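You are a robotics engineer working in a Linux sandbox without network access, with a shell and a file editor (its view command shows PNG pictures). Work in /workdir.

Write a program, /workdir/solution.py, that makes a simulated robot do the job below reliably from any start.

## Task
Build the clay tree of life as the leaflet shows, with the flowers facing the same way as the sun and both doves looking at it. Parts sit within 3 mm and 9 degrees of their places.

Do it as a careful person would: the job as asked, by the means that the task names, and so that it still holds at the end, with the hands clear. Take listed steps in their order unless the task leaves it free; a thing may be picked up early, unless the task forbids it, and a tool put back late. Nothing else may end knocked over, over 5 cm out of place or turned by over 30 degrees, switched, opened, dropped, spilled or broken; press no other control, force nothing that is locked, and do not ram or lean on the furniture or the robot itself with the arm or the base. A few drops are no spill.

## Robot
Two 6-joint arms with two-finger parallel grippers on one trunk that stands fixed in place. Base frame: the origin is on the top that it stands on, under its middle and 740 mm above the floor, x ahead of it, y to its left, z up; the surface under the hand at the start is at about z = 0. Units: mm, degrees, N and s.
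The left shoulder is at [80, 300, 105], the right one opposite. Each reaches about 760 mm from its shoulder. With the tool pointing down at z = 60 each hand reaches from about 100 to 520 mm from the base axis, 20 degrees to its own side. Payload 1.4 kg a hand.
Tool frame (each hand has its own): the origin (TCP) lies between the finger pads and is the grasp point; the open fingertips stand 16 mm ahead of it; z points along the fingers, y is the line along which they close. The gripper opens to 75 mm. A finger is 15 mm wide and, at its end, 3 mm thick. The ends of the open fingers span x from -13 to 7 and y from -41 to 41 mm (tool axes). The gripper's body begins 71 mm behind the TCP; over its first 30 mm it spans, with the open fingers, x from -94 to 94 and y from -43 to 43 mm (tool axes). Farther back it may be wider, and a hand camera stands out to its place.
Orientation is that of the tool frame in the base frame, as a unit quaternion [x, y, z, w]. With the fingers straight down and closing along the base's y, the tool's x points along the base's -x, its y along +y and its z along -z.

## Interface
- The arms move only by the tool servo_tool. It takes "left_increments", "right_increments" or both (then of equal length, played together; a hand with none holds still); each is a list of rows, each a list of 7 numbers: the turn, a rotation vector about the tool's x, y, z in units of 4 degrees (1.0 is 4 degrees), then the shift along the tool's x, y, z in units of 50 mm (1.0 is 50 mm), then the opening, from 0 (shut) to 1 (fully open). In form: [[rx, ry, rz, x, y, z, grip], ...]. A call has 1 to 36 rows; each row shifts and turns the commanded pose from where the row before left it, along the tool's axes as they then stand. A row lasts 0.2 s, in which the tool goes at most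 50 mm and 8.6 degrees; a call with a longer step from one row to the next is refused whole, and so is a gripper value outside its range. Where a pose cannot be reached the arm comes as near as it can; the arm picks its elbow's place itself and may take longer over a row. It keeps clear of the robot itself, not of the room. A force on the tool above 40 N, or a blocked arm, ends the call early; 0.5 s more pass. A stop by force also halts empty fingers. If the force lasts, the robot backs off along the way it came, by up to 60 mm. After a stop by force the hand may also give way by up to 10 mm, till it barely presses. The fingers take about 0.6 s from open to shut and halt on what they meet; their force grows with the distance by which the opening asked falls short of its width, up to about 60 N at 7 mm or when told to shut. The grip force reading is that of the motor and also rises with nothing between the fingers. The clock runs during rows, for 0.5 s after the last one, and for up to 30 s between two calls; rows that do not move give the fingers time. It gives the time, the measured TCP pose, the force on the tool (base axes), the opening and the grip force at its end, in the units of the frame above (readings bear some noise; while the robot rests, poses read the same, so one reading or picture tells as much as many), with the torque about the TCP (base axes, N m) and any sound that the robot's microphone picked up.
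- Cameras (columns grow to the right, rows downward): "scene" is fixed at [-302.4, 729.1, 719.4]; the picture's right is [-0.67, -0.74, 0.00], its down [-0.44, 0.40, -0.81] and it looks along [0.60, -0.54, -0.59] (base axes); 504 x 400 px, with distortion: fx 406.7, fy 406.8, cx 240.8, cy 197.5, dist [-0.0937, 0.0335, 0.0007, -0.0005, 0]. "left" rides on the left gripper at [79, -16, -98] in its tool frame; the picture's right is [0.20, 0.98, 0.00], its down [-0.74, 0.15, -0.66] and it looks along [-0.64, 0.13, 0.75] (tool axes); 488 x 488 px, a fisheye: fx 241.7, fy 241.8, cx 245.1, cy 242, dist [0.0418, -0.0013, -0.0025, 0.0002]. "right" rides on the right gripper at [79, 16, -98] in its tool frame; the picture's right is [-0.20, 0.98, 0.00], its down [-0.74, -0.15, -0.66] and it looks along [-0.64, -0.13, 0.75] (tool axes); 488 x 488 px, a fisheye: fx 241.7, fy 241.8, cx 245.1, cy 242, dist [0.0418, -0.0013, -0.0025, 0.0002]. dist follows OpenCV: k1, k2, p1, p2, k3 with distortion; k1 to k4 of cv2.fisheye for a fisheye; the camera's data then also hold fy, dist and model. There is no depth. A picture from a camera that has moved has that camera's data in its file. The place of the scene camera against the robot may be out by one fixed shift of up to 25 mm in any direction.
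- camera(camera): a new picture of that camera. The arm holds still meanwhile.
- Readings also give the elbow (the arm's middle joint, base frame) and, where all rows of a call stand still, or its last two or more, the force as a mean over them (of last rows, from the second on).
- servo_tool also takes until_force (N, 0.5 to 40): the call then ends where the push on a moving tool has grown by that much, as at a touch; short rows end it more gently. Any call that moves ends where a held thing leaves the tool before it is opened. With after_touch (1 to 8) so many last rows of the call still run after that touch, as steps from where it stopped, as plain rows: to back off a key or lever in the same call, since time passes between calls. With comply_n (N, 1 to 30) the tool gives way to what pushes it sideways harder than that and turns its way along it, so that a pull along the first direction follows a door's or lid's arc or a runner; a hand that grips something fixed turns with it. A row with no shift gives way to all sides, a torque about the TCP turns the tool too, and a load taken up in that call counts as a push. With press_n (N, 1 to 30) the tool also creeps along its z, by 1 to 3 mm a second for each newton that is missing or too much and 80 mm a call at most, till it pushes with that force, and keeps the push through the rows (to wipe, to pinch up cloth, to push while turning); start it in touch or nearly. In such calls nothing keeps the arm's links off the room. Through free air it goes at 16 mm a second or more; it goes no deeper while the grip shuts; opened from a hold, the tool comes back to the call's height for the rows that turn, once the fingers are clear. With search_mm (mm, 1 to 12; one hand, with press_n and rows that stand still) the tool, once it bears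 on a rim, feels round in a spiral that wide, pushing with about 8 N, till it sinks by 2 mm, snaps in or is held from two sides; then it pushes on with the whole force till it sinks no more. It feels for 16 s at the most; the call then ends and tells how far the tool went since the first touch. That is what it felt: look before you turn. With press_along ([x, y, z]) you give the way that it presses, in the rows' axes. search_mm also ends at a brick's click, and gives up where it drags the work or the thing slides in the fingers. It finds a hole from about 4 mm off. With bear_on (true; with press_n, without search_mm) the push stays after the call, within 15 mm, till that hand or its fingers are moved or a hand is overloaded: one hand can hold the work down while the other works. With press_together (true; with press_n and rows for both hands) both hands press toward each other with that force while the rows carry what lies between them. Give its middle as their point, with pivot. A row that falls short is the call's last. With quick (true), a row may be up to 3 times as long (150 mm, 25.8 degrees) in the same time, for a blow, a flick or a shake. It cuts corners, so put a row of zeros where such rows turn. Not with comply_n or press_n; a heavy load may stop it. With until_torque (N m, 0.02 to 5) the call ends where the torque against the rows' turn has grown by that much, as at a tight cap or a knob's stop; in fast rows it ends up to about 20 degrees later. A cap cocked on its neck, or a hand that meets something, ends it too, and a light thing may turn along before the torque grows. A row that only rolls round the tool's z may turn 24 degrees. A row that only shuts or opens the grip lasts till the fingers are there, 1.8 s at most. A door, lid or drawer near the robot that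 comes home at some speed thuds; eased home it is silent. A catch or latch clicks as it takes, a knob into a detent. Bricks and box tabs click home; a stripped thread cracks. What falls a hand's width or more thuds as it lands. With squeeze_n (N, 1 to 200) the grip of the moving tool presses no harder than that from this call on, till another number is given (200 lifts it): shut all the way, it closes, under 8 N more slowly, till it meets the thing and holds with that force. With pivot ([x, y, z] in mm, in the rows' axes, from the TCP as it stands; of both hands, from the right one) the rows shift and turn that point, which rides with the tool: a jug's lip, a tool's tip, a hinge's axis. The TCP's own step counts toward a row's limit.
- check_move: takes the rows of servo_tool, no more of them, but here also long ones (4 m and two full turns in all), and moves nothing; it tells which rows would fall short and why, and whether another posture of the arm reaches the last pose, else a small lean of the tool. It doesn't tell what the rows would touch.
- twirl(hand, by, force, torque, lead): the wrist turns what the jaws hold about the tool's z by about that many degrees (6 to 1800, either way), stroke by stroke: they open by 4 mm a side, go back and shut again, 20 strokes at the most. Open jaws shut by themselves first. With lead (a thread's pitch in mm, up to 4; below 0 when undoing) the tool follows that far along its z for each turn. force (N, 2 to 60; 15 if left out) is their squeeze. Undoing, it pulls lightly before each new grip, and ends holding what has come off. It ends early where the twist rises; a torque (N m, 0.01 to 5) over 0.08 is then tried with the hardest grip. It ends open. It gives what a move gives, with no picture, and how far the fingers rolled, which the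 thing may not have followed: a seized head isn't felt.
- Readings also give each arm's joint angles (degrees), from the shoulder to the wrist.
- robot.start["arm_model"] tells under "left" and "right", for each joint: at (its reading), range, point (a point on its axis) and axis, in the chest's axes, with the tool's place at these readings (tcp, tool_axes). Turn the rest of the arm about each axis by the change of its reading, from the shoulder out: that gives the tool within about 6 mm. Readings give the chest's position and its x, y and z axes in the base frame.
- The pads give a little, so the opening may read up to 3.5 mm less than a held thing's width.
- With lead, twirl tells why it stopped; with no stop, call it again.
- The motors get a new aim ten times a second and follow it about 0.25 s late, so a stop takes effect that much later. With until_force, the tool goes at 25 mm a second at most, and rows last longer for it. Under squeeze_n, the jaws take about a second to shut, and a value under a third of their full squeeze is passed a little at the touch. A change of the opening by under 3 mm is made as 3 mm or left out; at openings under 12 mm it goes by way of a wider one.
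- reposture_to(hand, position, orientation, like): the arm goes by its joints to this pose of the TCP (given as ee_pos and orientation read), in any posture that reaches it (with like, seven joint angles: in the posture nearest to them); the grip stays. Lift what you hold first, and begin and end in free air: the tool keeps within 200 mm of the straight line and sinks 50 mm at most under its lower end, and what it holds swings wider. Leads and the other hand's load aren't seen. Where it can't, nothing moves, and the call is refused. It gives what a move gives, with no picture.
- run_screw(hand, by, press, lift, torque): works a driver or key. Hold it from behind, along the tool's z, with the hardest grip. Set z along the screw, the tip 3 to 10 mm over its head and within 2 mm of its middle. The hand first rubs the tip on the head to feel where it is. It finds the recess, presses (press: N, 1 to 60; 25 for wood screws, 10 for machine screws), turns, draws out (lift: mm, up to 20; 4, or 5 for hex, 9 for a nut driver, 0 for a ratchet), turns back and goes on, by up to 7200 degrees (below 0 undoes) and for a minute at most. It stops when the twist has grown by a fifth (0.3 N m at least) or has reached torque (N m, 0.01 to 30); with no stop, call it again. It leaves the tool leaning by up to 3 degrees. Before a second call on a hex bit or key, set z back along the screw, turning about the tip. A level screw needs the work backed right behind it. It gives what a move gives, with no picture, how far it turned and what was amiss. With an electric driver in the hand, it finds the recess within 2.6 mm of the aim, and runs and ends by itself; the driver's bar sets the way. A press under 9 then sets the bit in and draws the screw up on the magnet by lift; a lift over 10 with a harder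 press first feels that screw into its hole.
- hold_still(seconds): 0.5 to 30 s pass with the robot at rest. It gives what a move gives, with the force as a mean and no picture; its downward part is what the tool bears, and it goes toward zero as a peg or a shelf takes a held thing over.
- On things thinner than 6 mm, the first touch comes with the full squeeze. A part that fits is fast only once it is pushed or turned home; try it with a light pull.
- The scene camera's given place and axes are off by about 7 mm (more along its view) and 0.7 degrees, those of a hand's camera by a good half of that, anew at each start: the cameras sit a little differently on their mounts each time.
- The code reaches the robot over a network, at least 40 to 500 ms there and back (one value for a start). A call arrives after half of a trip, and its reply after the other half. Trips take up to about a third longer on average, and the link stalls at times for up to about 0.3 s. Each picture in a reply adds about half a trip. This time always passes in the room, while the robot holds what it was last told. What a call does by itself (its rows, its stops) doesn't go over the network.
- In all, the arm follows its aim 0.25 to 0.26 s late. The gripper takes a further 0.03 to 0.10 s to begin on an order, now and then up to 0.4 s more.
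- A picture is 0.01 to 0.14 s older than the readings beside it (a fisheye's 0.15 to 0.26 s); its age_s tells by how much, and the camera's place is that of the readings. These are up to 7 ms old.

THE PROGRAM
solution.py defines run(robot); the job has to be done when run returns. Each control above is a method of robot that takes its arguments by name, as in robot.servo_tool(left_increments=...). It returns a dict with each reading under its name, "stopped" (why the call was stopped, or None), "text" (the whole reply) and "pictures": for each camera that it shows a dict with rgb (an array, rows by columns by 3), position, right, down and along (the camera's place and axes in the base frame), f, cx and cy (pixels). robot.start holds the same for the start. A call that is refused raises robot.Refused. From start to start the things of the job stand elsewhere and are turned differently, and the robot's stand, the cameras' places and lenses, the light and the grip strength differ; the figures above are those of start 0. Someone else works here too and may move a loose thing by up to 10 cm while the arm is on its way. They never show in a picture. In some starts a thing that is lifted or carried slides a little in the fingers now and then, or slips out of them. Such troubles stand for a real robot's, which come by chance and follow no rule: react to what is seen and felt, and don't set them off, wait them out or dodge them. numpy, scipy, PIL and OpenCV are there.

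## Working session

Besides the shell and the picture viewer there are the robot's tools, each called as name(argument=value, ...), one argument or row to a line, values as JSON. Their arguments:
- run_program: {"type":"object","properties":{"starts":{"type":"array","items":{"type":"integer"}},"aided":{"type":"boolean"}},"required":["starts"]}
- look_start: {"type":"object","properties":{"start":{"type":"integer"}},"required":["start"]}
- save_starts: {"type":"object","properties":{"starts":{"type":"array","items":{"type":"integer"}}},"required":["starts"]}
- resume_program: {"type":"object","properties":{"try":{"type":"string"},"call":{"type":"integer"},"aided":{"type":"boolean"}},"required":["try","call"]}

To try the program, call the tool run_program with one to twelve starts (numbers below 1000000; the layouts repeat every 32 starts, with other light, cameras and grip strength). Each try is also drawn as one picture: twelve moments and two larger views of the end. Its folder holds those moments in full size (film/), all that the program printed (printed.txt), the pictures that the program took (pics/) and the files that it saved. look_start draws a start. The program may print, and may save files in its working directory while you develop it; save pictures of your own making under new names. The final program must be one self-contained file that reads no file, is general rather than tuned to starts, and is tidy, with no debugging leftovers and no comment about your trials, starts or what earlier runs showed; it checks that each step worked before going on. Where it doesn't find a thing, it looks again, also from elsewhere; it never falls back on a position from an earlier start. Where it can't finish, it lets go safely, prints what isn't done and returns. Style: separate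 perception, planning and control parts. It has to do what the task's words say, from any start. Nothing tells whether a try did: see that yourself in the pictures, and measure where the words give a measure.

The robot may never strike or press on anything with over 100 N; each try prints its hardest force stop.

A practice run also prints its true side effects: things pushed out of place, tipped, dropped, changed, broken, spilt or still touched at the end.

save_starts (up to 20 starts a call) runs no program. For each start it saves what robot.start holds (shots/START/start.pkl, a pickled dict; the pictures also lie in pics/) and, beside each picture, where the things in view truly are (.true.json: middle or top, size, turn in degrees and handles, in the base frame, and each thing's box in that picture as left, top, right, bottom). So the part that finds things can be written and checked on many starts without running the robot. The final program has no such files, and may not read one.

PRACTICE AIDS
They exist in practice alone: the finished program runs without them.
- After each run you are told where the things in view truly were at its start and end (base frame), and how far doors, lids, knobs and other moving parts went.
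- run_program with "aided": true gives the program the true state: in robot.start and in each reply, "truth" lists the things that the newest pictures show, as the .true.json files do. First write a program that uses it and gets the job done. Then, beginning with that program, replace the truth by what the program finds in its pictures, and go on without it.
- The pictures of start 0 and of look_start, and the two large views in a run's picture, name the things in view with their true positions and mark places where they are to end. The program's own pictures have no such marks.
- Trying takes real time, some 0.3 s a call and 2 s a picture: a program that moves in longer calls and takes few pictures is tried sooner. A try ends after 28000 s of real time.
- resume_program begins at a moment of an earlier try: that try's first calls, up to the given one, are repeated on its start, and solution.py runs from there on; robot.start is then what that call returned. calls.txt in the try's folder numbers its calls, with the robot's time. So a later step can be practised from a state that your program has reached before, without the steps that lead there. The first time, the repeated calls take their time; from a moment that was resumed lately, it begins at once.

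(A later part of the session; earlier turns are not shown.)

```bash
cd /workdir && cp -r src tmp/src_035 && wc -l src/*.py && cat src/a_base.py src/b_shapes.py
```

```text
   212 src/a_base.py
   199 src/b_shapes.py
   348 src/c_see.py
   538 src/d_belief.py
   340 src/e_plan.py
   580 src/f_control.py
  2217 total
"""Builds the clay tree of life with two arms.

Parts of the program:
  geometry    poses and the shapes of the parts and of the gripper
  perception  fits those shapes to the pictures of the hand cameras
  planning    arm kinematics, clearances, grips, viewpoints and paths
  control     arm motion, picking, inserting and the leaflet's steps

Poses are 4 x 4 matrices in mm. A part's own frame has z up, its origin under
its hub or collar, and its faces toward x and -x.
"""
import copy
from collections import namedtuple
from contextlib import suppress
from functools import lru_cache, partial
from itertools import product, takewhile

import cv2
import numpy as np
from scipy.optimize import least_squares
from scipy.spatial import cKDTree
from scipy.spatial.transform import Rotation


# ======================================================================
# Geometry
# ======================================================================

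def rotation(vector):
    return cv2.Rodrigues(np.asarray(vector, float))[0]


def rotvec(matrix):
    return Rotation.from_matrix(matrix[:3, :3]).as_rotvec()


def pose(position=(0, 0, 0), axes=None):
    out = np.eye(4)
    out[:3, 3] = position
    if axes is not None:
        out[:3, :3] = axes
    return out


def shift(x=0.0, y=0.0, z=0.0):
    return pose((x, y, z))


def turn(x=0.0, y=0.0, z=0.0):
    """A turn given as a rotation vector in degrees."""
    return pose(axes=rotation(np.radians([x, y, z])))


def inverse(a):
    return pose(-a[:3, :3].T @ a[:3, 3], a[:3, :3].T)


def transform(a, points):
    return np.asarray(points) @ a[:3, :3].T + a[:3, 3]


def nudge(a, twist):
    """Shifts (mm) and turns (radians) a pose along its own axes."""
    return a @ pose(twist[:3], rotation(twist[3:]))


def twist_between(a, b):
    step = inverse(a) @ b
    return np.r_[step[:3, 3], rotvec(step)]


def gap_between(a, b):
    """Distance in mm and angle in degrees between two poses."""
    twist = twist_between(a, b)
    return np.linalg.norm(twist[:3]), np.degrees(np.linalg.norm(twist[3:]))


def blend(a, b, share):
    return nudge(a, share * twist_between(a, b))


def adjoint(a):
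    """Carries a twist from a frame to the one in which that frame's pose is given."""
    out = np.kron(np.eye(2), a[:3, :3])
    out[:3, 3:] = np.cross(a[:3, 3], a[:3, :3].T).T
    return out


def spread(mm, degrees):
    """The covariance of a twist, from its deviations along and about the axes."""
    return np.diag(np.r_[np.broadcast_to(mm, 3), np.radians(np.broadcast_to(degrees, 3))] ** 2)


def heading(a):
    return np.degrees(np.arctan2(a[1, 0] - a[0, 1], a[0, 0] + a[1, 1]))


def lean(a):
    return np.degrees(np.arccos(np.clip(a[2, 2], -1, 1)))


def wrap(angle, period=360.0):
    return (angle + period / 2) % period - period / 2


def unit(vector):
    vector = np.asarray(vector, float)
    return vector / (np.linalg.norm(vector, axis=-1, keepdims=True) + 1e-12)


def tool_down(yaw=0.0, pitch=0.0, roll=0.0):
    """Fingers down; pitch swings them away from the camera, roll to its left."""
    return turn(z=yaw) @ turn(x=roll) @ turn(y=-pitch) @ np.diag([-1.0, 1, -1, 1])


(WOOD, GREY, BLUE, GREEN, TEAL, PURPLE, ORANGE, YELLOW, PINK, RED, WHITE, WAX,
 CREAM, STEEL, HOLE, VAGUE) = range(16)


class Mesh:
    """Closed skins of quads, each skin stretched over a stack of rings."""

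    def __init__(self, skins):
        points, quads, paint, edges, sides = [], [], [], [], []
        first_point = first_quad = 0
        for rings, colours in skins:
            rings = np.array(rings, float)
            count, size = rings.shape[:2]
            node = first_point + np.arange(count * size).reshape(count, size)
            face = first_quad + np.arange((count - 1) * size).reshape(count - 1, size)
            after = np.roll(node, -1, 1)
            corners = np.stack([node[:-1], after[:-1], after[1:], node[1:]], -1).reshape(-1, 4)
            flat = rings.reshape(-1, 3)
            local = flat[corners - first_point] - flat.mean(0)
            outward = np.cross(local[:, 2] - local[:, 0], local[:, 3] - local[:, 1])
            if np.sum(outward * local.mean(1)) < 0:
                corners = corners[:, ::-1]
            points.append(flat)
            quads.append(corners)
            paint.append(np.repeat(np.broadcast_to(colours, count - 1), size))
            edges += [np.c_[node[:-1].ravel(), node[1:].ravel()],
                      np.c_[node[1:-1].ravel(), after[1:-1].ravel()]]
            sides += [np.c_[face.ravel(), np.roll(face, 1, 1).ravel()],
                      np.c_[face[:-1].ravel(), face[1:].ravel()]]
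            first_point += count * size
            first_quad += (count - 1) * size
        self.points, self.quads = np.vstack(points), np.vstack(quads)
        self.paint = np.concatenate(paint)
        self.edges, self.sides = np.vstack(edges), np.vstack(sides)
        corners = self.points[self.quads]
        normals = np.cross(corners[:, 2] - corners[:, 0], corners[:, 3] - corners[:, 1])
        self.areas = np.linalg.norm(normals, axis=1) / 2
        self.normals, self.middles = unit(normals), corners.mean(1)
        one, two = self.sides.T
        self.marked = ((self.paint[one] != self.paint[two])
                       | (np.sum(self.normals[one] * self.normals[two], 1) < 0.5))

    def sample(self, count, weights):
        """Random surface points and the quads that they lie on."""
        rng = np.random.default_rng(0)
        quads = rng.choice(len(self.quads), count, p=weights / weights.sum())
        a, b, c, d = self.points[self.quads[quads]].transpose(1, 0, 2)
        u, v = rng.random((2, count, 1))
        return (a + u * (b - a)) * (1 - v) + (d + u * (c - d)) * v, quads

    def cloud(self, spacing):
        """Points spread evenly over the surface."""
        points = np.vstack([self.points, self.sample(int(6 * self.areas.sum() / spacing ** 2), self.areas)[0]])
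        return points[np.unique(np.round(points / spacing), axis=0, return_index=True)[1]]


def lathe(profile, colours, at=np.eye(4), size=24):
    """A skin about z from (radius, z) rings; a negative radius is a square's half width."""
    angle = np.linspace(0, 2 * np.pi, size, endpoint=False) + np.pi / 4
    circle = np.c_[np.cos(angle), np.sin(angle)]
    square = circle / np.abs(circle).max(1, keepdims=True)
    rings = [np.c_[circle * r if r >= 0 else square * -r, np.full(size, z)] for r, z in profile]
    return transform(at, rings), colours


def slab(outline, thickness, colour, bevel=0.8):
    """A bevelled skin with a star-shaped (y, z) outline."""
    outline = np.asarray(outline, float)
    middle = outline.mean(0)
    inset = outline - bevel * unit(outline - middle)
    half = thickness / 2
    layers = [(-half, outline * 0 + middle), (-half, inset), (bevel - half, outline),
              (half - bevel, outline), (half, inset), (half, outline * 0 + middle)]
    return [np.c_[np.full(len(ring), x), ring] for x, ring in layers], colour


def branch(path, radius, colour, at):
    """A round skin along a path of (y, z) points."""
    path = np.c_[np.zeros(len(path)), path]
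    across = np.cross(unit(np.gradient(path, axis=0)), [1.0, 0, 0])
    angle = np.linspace(0, 2 * np.pi, 12, endpoint=False)[:, None]
    rings = [p + radius * (np.cos(angle) * [1, 0, 0] + np.sin(angle) * a)
             for p, a in zip(path, across)]
    return transform(at, [rings[0] * 0 + path[0], *rings, rings[0] * 0 + path[-1]]), colour


def rosette(petals, reach, petal_radius, height, phase, size):
    """The outline of a ring of round petals."""
    angle = np.linspace(0, 2 * np.pi, size, endpoint=False)
    off = wrap(angle, 2 * np.pi / petals)
    radius = reach * np.cos(off) + np.sqrt(np.maximum(petal_radius ** 2 - (reach * np.sin(off)) ** 2, 0))
    angle = angle + np.radians(phase)
    return np.c_[radius * np.sin(angle), height + radius * np.cos(angle)]


def spot(radius, colour, at):
    return lathe([(0, -0.4), (radius, -0.4), (radius, 0.15), (0, 0.15)], colour, at, 16)


FOOT_TOP, POST_TOP, HUB, BEAD, SUN, SLAB, PEG = 34.2, 170.0, 26.0, 32.0, 52.2, 10.8, 13.7
SOCKET_TOP, SOCKET_SEAT, CUP_TOP, CUP_FLOOR, BOUGH_BOARD, FIGURE_BOARD = 32.3, 32.9, 48.0, 33.3, 9.0, 22.0
LONG_ARM, SHORT_ARM, CUP_ARM, TEAL_ARM, CROWN_ARM = 80.1, 62.1, 123.2, (31.1, 52.1), 54.2


def socket(x, y):
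    return lathe([(0, 11.2), (7.3, 11.2), (9.4, 14), (9.4, SOCKET_TOP), (-3.3, SOCKET_TOP), (-3.3, 17), (0, 17)],
                 [YELLOW] * 4 + [HOLE] * 2, shift(x, y))


def hub(colour):
    return lathe([(-5.3, 0), (17.8, 0), (17.8, HUB), (-5.3, HUB), (-5.3, 0)], [colour] * 3 + [HOLE], size=32)


def twig(x, y, colour):
    reach = np.hypot(x, y)
    path = [(15, 6.5), (reach / 2, 6.5), (reach - 10, 6.5), (reach - 3.5, 5.5), (reach, 15)]
    return branch(path, 6.2, colour, turn(z=np.degrees(np.arctan2(-x, y))))


def faces(radius, colour, thickness, height):
    return [spot(radius, colour, shift(k * thickness / 2, 0, height) @ turn(y=k * 90)) for k in (1, -1)]


def foot_skins():
    dots = [spot(7.8, (WHITE, YELLOW, PINK)[k % 3], turn(z=-15 - 30 * k) @ shift(60.95, 0, 19.6) @ turn(y=28.6))
            for k in range(12)]
    shaft = [(-5.0, z) for z in np.linspace(FOOT_TOP - 0.5, POST_TOP - 1.5, 10)]
    return [lathe([(0, 0), (72, 0), (72, 13.5), (49.3, 25.9), (18, FOOT_TOP), (0, FOOT_TOP)], BLUE, size=48),
            lathe([(0, FOOT_TOP - 0.5), *shaft, (-3.9, POST_TOP), (0, POST_TOP)], STEEL, size=4), *dots]


def green_skins():
    skins = [hub(GREEN)]
    path = [(y, 6.4) for y in (15, 35, 55, 75, 95, 108)] + [(120.5, 12.5), (123.2, 17.8), (123.2, 33)]
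    cup = [(0, 31.5), (7, 31.5), (12, 32), (12, CUP_TOP), (7.5, CUP_TOP), (7.5, CUP_FLOOR), (0, CUP_FLOOR)]
    for k in (1, -1):
        skins += [socket(0, k * LONG_ARM), socket(k * SHORT_ARM, 0), twig(k * SHORT_ARM, 0, GREEN),
                  lathe(cup, PINK, shift(0, k * CUP_ARM)), branch(path, 6.2, GREEN, turn(z=90 - 90 * k))]
    return skins


def teal_skins():
    ends = [(a * TEAL_ARM[0], b * TEAL_ARM[1]) for a in (1, -1) for b in (1, -1)]
    return [hub(TEAL)] + [socket(*end) for end in ends] + [twig(*end, TEAL) for end in ends]


def crown_skins():
    cap = lathe([(0, 24), (-5.3, 24), (-5.3, 0), (18, 0), (18, HUB), (0, HUB)], [HOLE] * 2 + [PURPLE] * 3, size=32)
    sun = [slab(rosette(12, 21.15, 3.9, SUN, 0, 72), SLAB, YELLOW), *faces(12.8, ORANGE, SLAB, SUN)]
    ends = (CROWN_ARM, -CROWN_ARM)
    return [cap] + sun + [socket(0, y) for y in ends] + [twig(0, y, PURPLE) for y in ends]


def bead_skins():
    return [lathe([(7.8, 0), (16.1, 0), (19.3, 6), (19.7, 16), (19.3, 26), (16.1, BEAD), (7.8, BEAD), (7.8, 0)],
                  [ORANGE] * 6 + [HOLE], size=32)]


def collar():
    return lathe([(0, 0), (7.5, 0), (7.5, 2.9), (5.2, 6.8), (0, 6.8)], GREEN)


def flower_skins(colour):
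    return [collar(), slab(rosette(8, 9.7, 5.95, 20.9, 0, 64), SLAB, colour),
            *faces(6.35, WHITE, SLAB + 0.8, 20.9), *faces(3.2, ORANGE, SLAB + 2, 20.9)]


def apple_skins():
    return [collar(), lathe([(0, 7.6), (9.25, 7.6), (12, 10.3), (14.5, 18.1), (13.55, 26), (8.9, 31.3), (0, 30.3)], RED)]


def dove_skins():
    angle = np.linspace(0, 2 * np.pi, 16, endpoint=False)
    body = [(-9.6, 6.4), (-13.6, 12.1), (-14.7, 22.6), (0.9, 22), (11.6, 21.8), (10.9, 9.4), (8.4, 6.7)]
    return [collar(), slab(body, SLAB, WHITE),
            slab(np.c_[6.6 * np.cos(angle) - 11.1, 6.6 * np.sin(angle) + 26.9], SLAB, WHITE),
            slab([(7, 21.2), (18, 33.5), (24.2, 24.2), (12.5, 13.8)], 8.2, BLUE),
            slab([(-17.3, 30), (-24, 26.9), (-18.7, 25.7)], 5, ORANGE, 0.2)]


def candle_skins(lowest, chamfer):
    shaft = [(7, z) for z in np.linspace(lowest + chamfer, 67.9, 6)]
    return [lathe([(0, lowest), (7 - chamfer, lowest), *shaft, (0, 73.3)], [WAX] * 7 + [CREAM])]


def peg():
    return lathe([(0, -PEG), (-2, -PEG), (-3, 1 - PEG), (-3, 0.5), (0, 0.5)], STEEL, size=4)


def block(x, y, z, colour):
    ring = np.array([(x[0], y[0]), (x[1], y[0]), (x[1], y[1]), (x[0], y[1])], float)
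    middle = ring * 0 + ring.mean(0)
    layers = [(middle, z[0]), (ring, z[0]), (ring, z[1]), (middle, z[1])]
    return [np.c_[flat, np.full(4, height)] for flat, height in layers], colour


def finger_skins(width):
    """Both fingers in the tool's frame; only their lower halves are matched to pictures."""
    skins = []
    for k in (1, -1):
        rings = [np.array([(7, k * (width / 2 + inner), z), (7, k * (width / 2 + outer), z),
                           (back, k * (width / 2 + inner + 2), z), (back, k * (width / 2 + inner), z)])
                 for z, back, outer, inner in ((16.1, -5.3, 2.8, -0.3), (-10, -26.3, 7.4, 0), (-30, -47.8, 15.4, 2.2),
                                               (-46, -75, 23, 2), (-60, -88, 24, 2))]
        fine = [a + (b - a) * share for a, b in zip(rings, rings[1:]) for share in (0.5, 1)]
        ends = [ring * 0 + ring.mean(0) for ring in (rings[0], rings[-1])]
        skins.append(([ends[0], rings[0], *fine, ends[1]], [GREY] * 6 + [VAGUE] * 4))
    return skins


def palm_skins(width):
    reach = max(48, width / 2 + 24)
    return [block((-92, 6), (-reach, reach), (-84, -56), VAGUE),
            lathe([(0, -84), (30, -84), (30, -200), (0, -200)], VAGUE, shift(-44))]


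def lens_skins(mount):
    """The hand camera and its stalk in the tool's frame."""
    cube = block((-12, 12), (-12, 12), (-24, 0), VAGUE)
    root, end = np.array([-15.0, 0, -118]), transform(mount, [0, 0, -12])
    along = unit(end - root)
    aside = unit(np.cross(along, [0, 0, 1.0]))
    stalk = lathe([(0, 0), (5, 0), (5, np.linalg.norm(end - root)), (0, np.linalg.norm(end - root))], VAGUE,
                  pose(root, np.c_[aside, np.cross(along, aside), along]), 8)
    return [(transform(mount, cube[0]), VAGUE), stalk]


Grip = namedtuple('Grip', 'point width contact yaws pitches reach best', defaults=[25])
Key = namedtuple('Key', 'paint height radius edges', defaults=[0.6])
Fall = namedtuple('Fall', 'angle grips')


class Kind:
    """A kind of part.

    key       the patch of paint by which it is spotted, and the share of its edges that must match
    rest      the height of its origin where it is laid out
    period    the turn about z that leaves it as it was; 0 if it is round
    stem      how far its peg or end sinks into its place
    fall      the turn about y by which it topples, and the grips by which it is stood up again
    """

    def __init__(self, name, skins, key, rest, period, grips, stem=0.0, loose=None, fall=None):
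        self.name, self.key, self.rest, self.period = name, key, rest, period
        self.grips, self.stem, self.fall = grips, stem, fall
        self.standing, self.loose = Mesh(skins), Mesh(loose or skins)
        self.tip = self.loose.points[:, 2].min()
        self.cloud, self.sparse = self.loose.cloud(3.0), self.loose.cloud(7.0)
        self.middle = (self.standing.points.min(0) + self.standing.points.max(0)) / 2
        self.radius = np.linalg.norm(self.standing.points - self.middle, axis=1).max()
        self.girth = np.median(np.ptp(self.standing.points, axis=0))


def figure(name, skins, key, period, grip):
    return Kind(name, skins, key, FIGURE_BOARD, period, [grip], PEG, skins + [peg()])


def all_kinds():
    around, across = range(-180, 180, 15), (90, -90)
    steep, slanted, level = range(-30, 30, 5), range(10, 55, 5), range(-125, 130, 5)

    def by_socket(x, y, pitches=slanted):
        yaw = np.degrees(np.arctan2(y, x))
        return Grip((x, y, 27), 18.8, 'line', (yaw - 90, yaw + 90), pitches, 8)

    flowers = [figure(name + ' flower', flower_skins(paint), Key(paint, 24, 9), 180,
                      Grip((0, 0, 23), SLAB, 'flat', across, slanted, 5))
               for name, paint in (('pink', PINK), ('yellow', YELLOW), ('blue', BLUE))]
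    kinds = flowers + [
        figure('apple', apple_skins(), Key(RED, 20, 12), 90, Grip((0, 0, 19), 29, 'point', around, slanted, 6)),
        figure('dove', dove_skins(), Key(WHITE, 20, 8), 360, Grip((0, -1, 19), SLAB, 'flat', across, slanted, 7)),
        Kind('candle', candle_skins(17, 0.1), Key(CREAM, 70, 6, 0.77), 5.0, 0, [Grip((0, 0, 56), 14, 'line', around, slanted, 5)],
             CUP_TOP - CUP_FLOOR, loose=candle_skins(0, 2.2)),
        Kind('foot', foot_skins(), Key(BLUE, 26, 45), 0.0, 90, []),
        Kind('green bough', green_skins(), Key(GREEN, 18, 16), BOUGH_BOARD, 180,
             [by_socket(k * SHORT_ARM, 0) for k in (1, -1)]),
        Kind('teal bough', teal_skins(), Key(TEAL, 18, 16), BOUGH_BOARD, 180,
             [by_socket(a * TEAL_ARM[0], b * TEAL_ARM[1]) for a in (1, -1) for b in (1, -1)]),
        Kind('bead', bead_skins(), Key(ORANGE, 20, 17), BOUGH_BOARD, 0,
             [Grip((0, 0, 20), 39.4, 'point', around, steep, 9, 0)],
             fall=Fall(90, [Grip((0, 0, BEAD / 2), 39.4, 'point', (0, 180), level, 9)])),
        Kind('crown', crown_skins(), Key(PURPLE, 16, 14), BOUGH_BOARD, 180,
             [Grip((0, 0, SUN + 4), SLAB, 'flat', across, slanted, 4),
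              Grip((0, 0, SUN), 50, 'line', (0, 180), slanted, 6)],
             fall=Fall(103, [by_socket(0, k * CROWN_ARM, level) for k in (1, -1)]))]
    return {kind.name: kind for kind in kinds}


KINDS = all_kinds()
SUPPLY = {'foot': 1, 'green bough': 1, 'teal bough': 1, 'crown': 1, 'bead': 2, 'pink flower': 2, 'yellow flower': 2,
          'blue flower': 2, 'apple': 2, 'dove': 2, 'candle': 2}


@lru_cache(None)
def hand_mesh(width):
    return Mesh(finger_skins(width) + palm_skins(width))
```

```bash
cd /workdir && cat src/c_see.py
```

```text
# ======================================================================
# Perception
# ======================================================================

PAINTS = {
    WOOD: (170, 135, 105), GREY: (55, 52, 54), BLUE: (48, 72, 148), GREEN: (42, 88, 54),
    TEAL: (38, 98, 112), PURPLE: (66, 43, 96), ORANGE: (150, 78, 42), YELLOW: (165, 132, 42),
    PINK: (148, 49, 86), RED: (137, 40, 41), WHITE: (160, 154, 156), WAX: (148, 130, 107),
    CREAM: (200, 195, 182), STEEL: (69, 58, 49), HOLE: (40, 30, 18), VAGUE: (100, 100, 100)}
GAMMA = 2.2


def tone(rgb):
    """Log brightness and two log colour differences."""
    r, g, b = np.moveaxis(np.log(np.asarray(rgb, np.float32) + 14), -1, 0)
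    return np.stack([(r + g + b) / 3, (r - g) * 0.707, (r + g - 2 * b) * 0.408], -1)


TONES = tone([PAINTS[k] for k in range(len(PAINTS))])


def likeness(seen, paint):
    """How well tones match a paint, from 0 to 1; shade and gloss count little."""
    want = TONES[paint]
    depth = np.linalg.norm(want[..., 1:], axis=-1)
    hue = want[..., 1:] / (depth[..., None] + 1e-6)
    off = seen - want
    along = off[..., 1] * hue[..., 0] + off[..., 2] * hue[..., 1]
    across = off[..., 2] * hue[..., 0] - off[..., 1] * hue[..., 1]
    misfit = ((off[..., 0] / 0.55) ** 2 + (along / (0.1 + 0.2 * depth)) ** 2
              + (across / (0.09 + 0.07 * depth)) ** 2)
    hole = np.maximum(off[..., 0], 0) ** 2 / 0.2
    return np.exp(-0.5 * np.where(np.asarray(paint) == HOLE, hole, misfit))


def camera_pose(data):
    axes = np.array([data['right'], data['down'], data['along']], float).T
    return pose(data['position'], Rotation.from_matrix(axes).as_matrix())


class Picture:
    """One fisheye picture; `pose` is the best guess at the camera's place."""

    def __init__(self, data, cast):
        self.cast = cast
        self.rgb = np.asarray(data['rgb'])[..., :3]
        self.height, self.width = self.rgb.shape[:2]
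        self.focal = np.array([data['f'], data['fy']])
        self.centre = np.array([data['cx'], data['cy']])
        self.dist = np.array(data['dist'], float)
        self.pose = camera_pose(data)
        self.linear = cv2.GaussianBlur((self.rgb.astype(np.float32) / 255) ** GAMMA, (0, 0), 0.6)
        self.tones = tone(255 * self.linear ** (1 / GAMMA)) - cast
        self._maps = {}

    def pixels(self, points):
        """Projects points given in the camera's frame."""
        radius = np.hypot(points[..., 0], points[..., 1]) + 1e-9
        angle, k = np.arctan2(radius, points[..., 2]), self.dist
        s = np.minimum(angle * angle, 2.5)
        bent = angle * (1 + s * (k[0] + s * (k[1] + s * (k[2] + s * k[3]))))
        return self.centre + self.focal * points[..., :2] * (bent / radius)[..., None]

    def project(self, points):
        return self.pixels(transform(inverse(self.pose), points))

    def inside(self, pixels, margin=3):
        x, y = pixels[..., 0], pixels[..., 1]
        within = (x > margin) & (y > margin) & (x < self.width - 1 - margin) & (y < self.height - 1 - margin)
        return within & (np.linalg.norm((pixels - self.centre) / self.focal, axis=-1) < 1.13 - margin / 240)

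    def paint_map(self, paint, blur=0.0):
        if (paint, blur) not in self._maps:
            plain = self.paint_map(paint) if blur else np.sqrt(likeness(self.tones, paint), dtype=np.float32)
            self._maps[paint, blur] = cv2.GaussianBlur(plain, (0, 0), blur) if blur else plain
        return self._maps[paint, blur]

    def look_up(self, image, pixels):
        x = np.clip(np.rint(pixels[..., 0]), 0, self.width - 1).astype(int)
        y = np.clip(np.rint(pixels[..., 1]), 0, self.height - 1).astype(int)
        return image[y, x]

    def grain(self):
        """The slopes of the tones, with strong and faint edges made nearly alike."""
        slopes = np.concatenate(np.gradient(cv2.blur(self.tones * (0.6, 1, 1), (2, 2)), axis=(0, 1)), -1)
        return (slopes / (np.linalg.norm(slopes, axis=-1, keepdims=True) + 0.04)).astype(np.float32)


class Imprint:
    """How a held part looked. The camera rides on the hand, so it looks the same until it slides."""
    STEPS = np.array(list(product(range(-12, 13), range(-28, 9))))

    def __init__(self, picture, mask):
        pixels = np.argwhere(cv2.dilate(mask.astype(np.uint8), np.ones((3, 3))))[:, ::-1]
        self.pixels = pixels[::len(pixels) // 1500 + 1]
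        self.grain = picture.look_up(picture.grain(), self.pixels).ravel()

    def compare(self, picture, downward):
        """How far the part has moved in a later picture, in pixels, and how alike it looks there.

        Parts slide down, so a move in another direction needs more proof.
        """
        grain = picture.look_up(picture.grain(), self.pixels + self.STEPS[:, None]).reshape(len(self.STEPS), -1)
        alike = unit(grain) @ unit(self.grain)
        astray = np.linalg.norm(self.STEPS - np.outer(np.maximum(self.STEPS @ downward, 0), downward), axis=1)
        best = np.argmax(alike - 0.06 * self.STEPS.any(1) - 0.06 * np.clip(astray - 1.5, 0, 4))
        return self.STEPS[best], alike[best]


Contour = namedtuple('Contour', 'points normals paint light own')


class Drawing:
    """What a picture should show of some (mesh, pose) items."""

    def __init__(self, picture, items):
        self.picture, self.items = picture, items
        to_camera = inverse(picture.pose)
        self.local, self.facing = [], []
        corners, depths, tags = [], [], []
        for index, (mesh, at) in enumerate(items):
            local = to_camera @ at
            facing = np.sum(mesh.normals * (inverse(local)[:3, 3] - mesh.middles), 1) > 0
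            points = transform(local, mesh.points)
            pixels, distance = picture.pixels(points), np.linalg.norm(points, axis=1)
            quads = np.flatnonzero(facing & (points[:, 2] > 0.1 * distance)[mesh.quads].all(1))
            light = 0.62 + 0.5 * np.clip(mesh.normals[quads] @ at[2, :3], -0.3, 1)
            for half in ([0, 1, 2], [0, 2, 3]):
                nodes = mesh.quads[quads][:, half]
                corners.append(pixels[nodes])
                depths.append(distance[nodes])
                tags.append(np.c_[np.full(len(quads), index), mesh.paint[quads], light])
            self.local.append(local)
            self.facing.append(facing)
        self.depth, face = self._rasterise(np.vstack(corners), np.vstack(depths))
        tags = np.vstack(tags + [[[-1, WOOD, 1.0]]])
        self.item, self.paint = tags[:, 0].astype(int)[face], tags[:, 1].astype(int)[face]
        self.light = tags[:, 2][face]

    def _rasterise(self, corners, depths):
        width, height = self.picture.width, self.picture.height
        low = np.maximum(np.ceil(corners.min(1)), 0).astype(int)
        high = np.minimum(np.floor(corners.max(1)), [width - 1, height - 1]).astype(int)
        size = np.maximum(high - low + 1, 0)
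        u, v = corners[:, 1] - corners[:, 0], corners[:, 2] - corners[:, 0]
        area = u[:, 0] * v[:, 1] - u[:, 1] * v[:, 0]
        count = size.prod(1) * (np.abs(area) > 1e-6)
        face = np.repeat(np.arange(len(corners)), count)
        y, x = np.divmod(np.arange(len(face)) - (np.cumsum(count) - count)[face], size[face, 0])
        x, y = x + low[face, 0], y + low[face, 1]
        dx, dy = x - corners[face, 0, 0], y - corners[face, 0, 1]
        a = (dx * v[face, 1] - dy * v[face, 0]) / area[face]
        b = (dy * u[face, 0] - dx * u[face, 1]) / area[face]
        hit = (a >= 0) & (b >= 0) & (a + b <= 1)
        face, a, b, cell = face[hit], a[hit], b[hit], (y * width + x)[hit]
        near = 1 / depths[face]
        depth = 1 / (near[:, 0] * (1 - a - b) + near[:, 1] * a + near[:, 2] * b)
        nearest = np.full(width * height, 1e5)
        np.minimum.at(nearest, cell, depth)
        owner = np.full(width * height, -1)
        front = depth <= nearest[cell]
        owner[cell[front]] = face[front]
        return nearest.reshape(height, width), owner.reshape(height, width)

    def area(self, index):
        rows, columns = np.nonzero((self.item == index) & (self.paint != VAGUE))
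        return int(self.picture.inside(np.c_[columns, rows]).sum())

    def patches(self, index, count=240):
        """Seen surface points of an item, in its own frame, with their paints."""
        mesh, picture, local = self.items[index][0], self.picture, self.local[index]
        sight = inverse(local)[:3, 3] - mesh.middles
        slant = np.maximum(np.sum(mesh.normals * unit(sight), 1), 0)
        points, quads = mesh.sample(4 * count, mesh.areas * slant * (mesh.paint != VAGUE) + 1e-9)
        seen = transform(local, points)
        pixels = picture.pixels(seen)
        keep = (picture.inside(pixels) & (picture.look_up(self.item, pixels) == index)
                & (picture.look_up(self.paint, pixels) == mesh.paint[quads])
                & (picture.look_up(self.depth, pixels) > np.linalg.norm(seen, axis=1) - 3))
        return points[keep][:count], mesh.paint[quads[keep]][:count]

    def contour(self, index, spacing=2.0):
        """Seen points on an item's outlines, creases and paint borders."""
        mesh, picture, local = self.items[index][0], self.picture, self.local[index]
        facing = self.facing[index][mesh.sides]
        chosen = np.flatnonzero((facing[:, 0] != facing[:, 1]) | (facing.all(1) & mesh.marked))
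        ends = picture.pixels(transform(local, mesh.points[mesh.edges[chosen]]))
        length = np.linalg.norm(ends[:, 1] - ends[:, 0], axis=1) * picture.inside(ends, -40).all(1)
        total = np.cumsum(length)
        marks = np.arange(spacing / 2, total[-1] if len(total) else 0, spacing)
        which = np.searchsorted(total, marks)
        share = (1 - (total[which] - marks) / length[which])[:, None]
        nodes = mesh.edges[chosen[which]]
        start, end = mesh.points[nodes[:, 0]], mesh.points[nodes[:, 1]]
        points = start + share * (end - start)
        seen = transform(local, points)
        pixels = picture.pixels(seen)
        tangent = unit(picture.pixels(transform(local, points + 0.1 * unit(end - start))) - pixels)
        normals = np.c_[-tangent[:, 1], tangent[:, 0]]
        distance = np.linalg.norm(seen, axis=1)
        flanks = np.stack([pixels - 1.5 * normals, pixels + 1.5 * normals])
        depth, paint = picture.look_up(self.depth, flanks), picture.look_up(self.paint, flanks)
        light, item = picture.look_up(self.light, flanks), picture.look_up(self.item, flanks)
        own = (item == index) & (np.abs(depth - distance) < 3 + distance / 30)
        keep = (picture.inside(pixels, 5) & own.any(0) & (depth.max(0) > distance - 0.7)
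                & ((item == index) | (depth > distance - 3)).all(0) & (paint != VAGUE).all(0)
                & ((paint[0] != paint[1]) | (np.abs(light[0] - light[1]) > 0.25)))
        return Contour(points[keep], normals[keep], paint.T[keep], light.T[keep], own.T[keep])


def match_contour(picture, contour, pixels, reach):
    """Finds each contour point's edge along its normal.

    Gives the offsets in pixels, how sure they are, and how clear an edge was to be expected.
    """
    steps = np.arange(-reach - 2.5, reach + 2.6, 0.5)
    normals = contour.normals[:, None]
    line = pixels[:, None] + steps[None, :, None] * normals
    profile = 0
    for aside in (-0.7, 0.7):
        grid = (line + aside * normals[..., ::-1] * [-1, 1]).astype(np.float32)
        profile = profile + cv2.remap(picture.linear, grid[..., 0], grid[..., 1], cv2.INTER_CUBIC) / 2
    tones = tone(255 * np.maximum(profile, 0) ** (1 / GAMMA)) - picture.cast
    before, after = tones[:, 1:-9], tones[:, 9:-1]
    paint, own = contour.paint, contour.own
    first, second = paint[:, :1], paint[:, 1:]
    fit = [likeness(before, first), likeness(after, second)]
    swapped = [likeness(after, first), likeness(before, second)]
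    score = 1.0
    for side in (0, 1):
        inner = np.sqrt(fit[side]) * (1 - 0.9 * swapped[side] / (swapped[side] + fit[side] + 1e-6) * (first != second))
        score = score * np.where(own[:, side:side + 1], inner, 0.4 + 0.6 * np.sqrt(fit[side]))
    expected = (contour.light[:, 1:] - contour.light[:, :1]) * (after[..., 0] - before[..., 0])
    score = score * np.where(first == second, 0.6 * (expected > 0), 1.0)
    slope = profile[:, 2:] - profile[:, :-2]
    grey = slope.mean(-1, keepdims=True)
    strength = np.linalg.norm(slope - 0.5 * grey, axis=-1)
    level = np.maximum(profile[:, 1:-9] + profile[:, 9:-1], 0).mean(-1) / 2 + 0.003
    scale = 255 / GAMMA * level ** (1 / GAMMA - 1)
    left, peak, right = strength[:, 3:-5] * scale, strength[:, 4:-4] * scale, strength[:, 5:-3] * scale
    offsets = steps[5:-5]
    quality = score * peak / (peak + 6) * ((peak >= left) & (peak > right) & (peak > 2.5))
    best = np.argmax(quality * np.sqrt(peak) * np.exp(-0.5 * (offsets / (0.8 * reach)) ** 2), 1)
    row = np.arange(len(pixels))
    left, peak, right = left[row, best], peak[row, best], right[row, best]
    fine = np.clip(0.25 * (right - left) / (2 * peak - left - right + 1e-6), -0.3, 0.3)
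    quality = quality[row, best]
    blending = np.max(np.transpose(swapped)[len(offsets) // 2] * own, 1)
    clear = (1 - 0.95 * np.minimum(2 * blending, 1)) * np.where(own.all(1), 0.4, 1)
    return offsets[best] + fine, np.minimum(quality / 0.3, 1) * (quality > 0.04), clear


def pixel_slopes(picture, seen, normals):
    """How fast points of the camera's frame move along their normals, per mm."""
    base = picture.pixels(seen)
    return np.stack([np.sum((picture.pixels(seen + 0.01 * axis) - base) * normals, 1) / 0.01
                     for axis in np.eye(3)], 1)


def paint_scores(picture, placings, points, paint, blur):
    """How well each point's paint shows under each placing (n x 4 x 4, into the camera's frame)."""
    pixels = picture.pixels(points @ placings[:, :3, :3].transpose(0, 2, 1) + placings[:, None, :3, 3])
    scores = np.zeros(pixels.shape[:2])
    for colour in np.unique(paint):
        mine = paint == colour
        scores[:, mine] = picture.look_up(picture.paint_map(colour, blur), pixels[:, mine])
    return np.where(picture.inside(pixels), scores, 0.3)


Fit = namedtuple('Fit', 'local information pull edges paint')


class Sighting:
    """One item of a drawing, to be laid over its likeness in the picture."""

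    def __init__(self, drawing, index):
        self.picture, self.drawn = drawing.picture, drawing.local[index]
        self.contour = drawing.contour(index)
        self.points, self.paint = drawing.patches(index)
        self.usable = len(self.contour.points) >= 16 and len(self.points) >= 20

    def slopes(self, local):
        """The contour's pixels, and how they move along their normals with a twist of the item."""
        seen = transform(local, self.contour.points)
        slopes = pixel_slopes(self.picture, seen, self.contour.normals) @ local[:3, :3]
        return self.picture.pixels(seen), np.c_[slopes, np.cross(self.contour.points, slopes)]

    def doubt(self, local, cov):
        """The deviation of the contour in pixels."""
        slopes = self.slopes(local)[1]
        return np.sqrt(np.mean(np.sum(slopes @ cov * slopes, 1)))

    def search(self, local, cov):
        """Lines the paints up, by drawing twists from a narrowing distribution."""
        rng, root = np.random.default_rng(0), np.linalg.cholesky(cov + 1e-12 * np.eye(6))
        mean, scatter = np.zeros(6), 1.5 * np.eye(6)
        for blur in (4.0, 4.0, 2.0, 2.0, 1.0):
            draws = mean + rng.normal(size=(300, 6)) @ scatter.T
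            twists = draws @ root.T
            steps = np.tile(np.eye(4), (len(draws), 1, 1))
            steps[:, :3, 3], steps[:, :3, :3] = twists[:, :3], Rotation.from_rotvec(twists[:, 3:]).as_matrix()
            score = paint_scores(self.picture, local @ steps, self.points[:120], self.paint[:120], blur).mean(1)
            best = draws[np.argsort(0.004 * np.sum(draws ** 2, 1) - score)[:24]]
            mean, scatter = best.mean(0), np.linalg.cholesky(1.3 * np.cov(best.T) + 1e-6 * np.eye(6))
        return nudge(local, root @ mean)

    def refine(self, expected, cov, start, reaches):
        """Lines the edges up. An even swelling of the outline, as blur gives it, is left out of the result."""
        local, own = start, self.contour.own.astype(float)
        for reach in reaches:
            pixels, slopes = self.slopes(local)
            offsets, sure, clear = match_contour(self.picture, self.contour, pixels, reach)
            rows, step = np.c_[slopes, own[:, 0] - own[:, 1]], np.zeros(7)
            back = twist_between(local, expected)
            for width in (0.5 * reach, 0.25 * reach):
                weights = sure / (1 + ((offsets - rows @ step) / width) ** 2) / 0.6 ** 2
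                full, pull = rows.T @ (rows * weights[:, None]), rows.T @ (weights * offsets)
                full[6, 6] += 1 / 0.25 ** 2
                information = full[:6, :6] - np.outer(full[6, :6], full[6, :6]) / full[6, 6]
                swell, pull = pull[6], pull[:6] - full[6, :6] * pull[6] / full[6, 6]
                step[:6] = np.linalg.solve(np.eye(6) + cov @ information, cov @ pull + back)
                step[6] = (swell - full[6, :6] @ step[:6]) / full[6, 6]
            local, pull = nudge(local, step[:6]), pull - information @ step[:6]
        edges = np.sum(clear * (np.abs(offsets - rows @ step) < 0.9) * np.minimum(2 * sure, 1)) / (clear.sum() + 1)
        paint = np.mean(paint_scores(self.picture, local[None], self.points, self.paint, 0.0) > 0.29)
        return Fit(local, information, pull, edges, paint)

    def fit(self, expected, cov):
        doubt = self.doubt(expected, cov)
        if doubt > 2:
            return self.refine(expected, cov, self.search(expected, cov), (5, 4, 3, 2))
        return self.refine(expected, cov, expected, (5, 3, 2) if doubt > 0.8 else (3, 2))

    def tints(self, local):
        """How far the picture's tones lie from those of the paints."""
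        seen = self.picture.look_up(self.picture.tones, self.picture.pixels(transform(local, self.points)))
        keep = (likeness(seen, self.paint) > 0.02) & ~np.isin(self.paint, (HOLE, GREY, STEEL))
        return (seen - TONES[self.paint])[keep]


def merit(fit):
    return fit.edges + fit.paint


def convincing(fit):
    return fit.edges > 0.35 and fit.paint > 0.55
```

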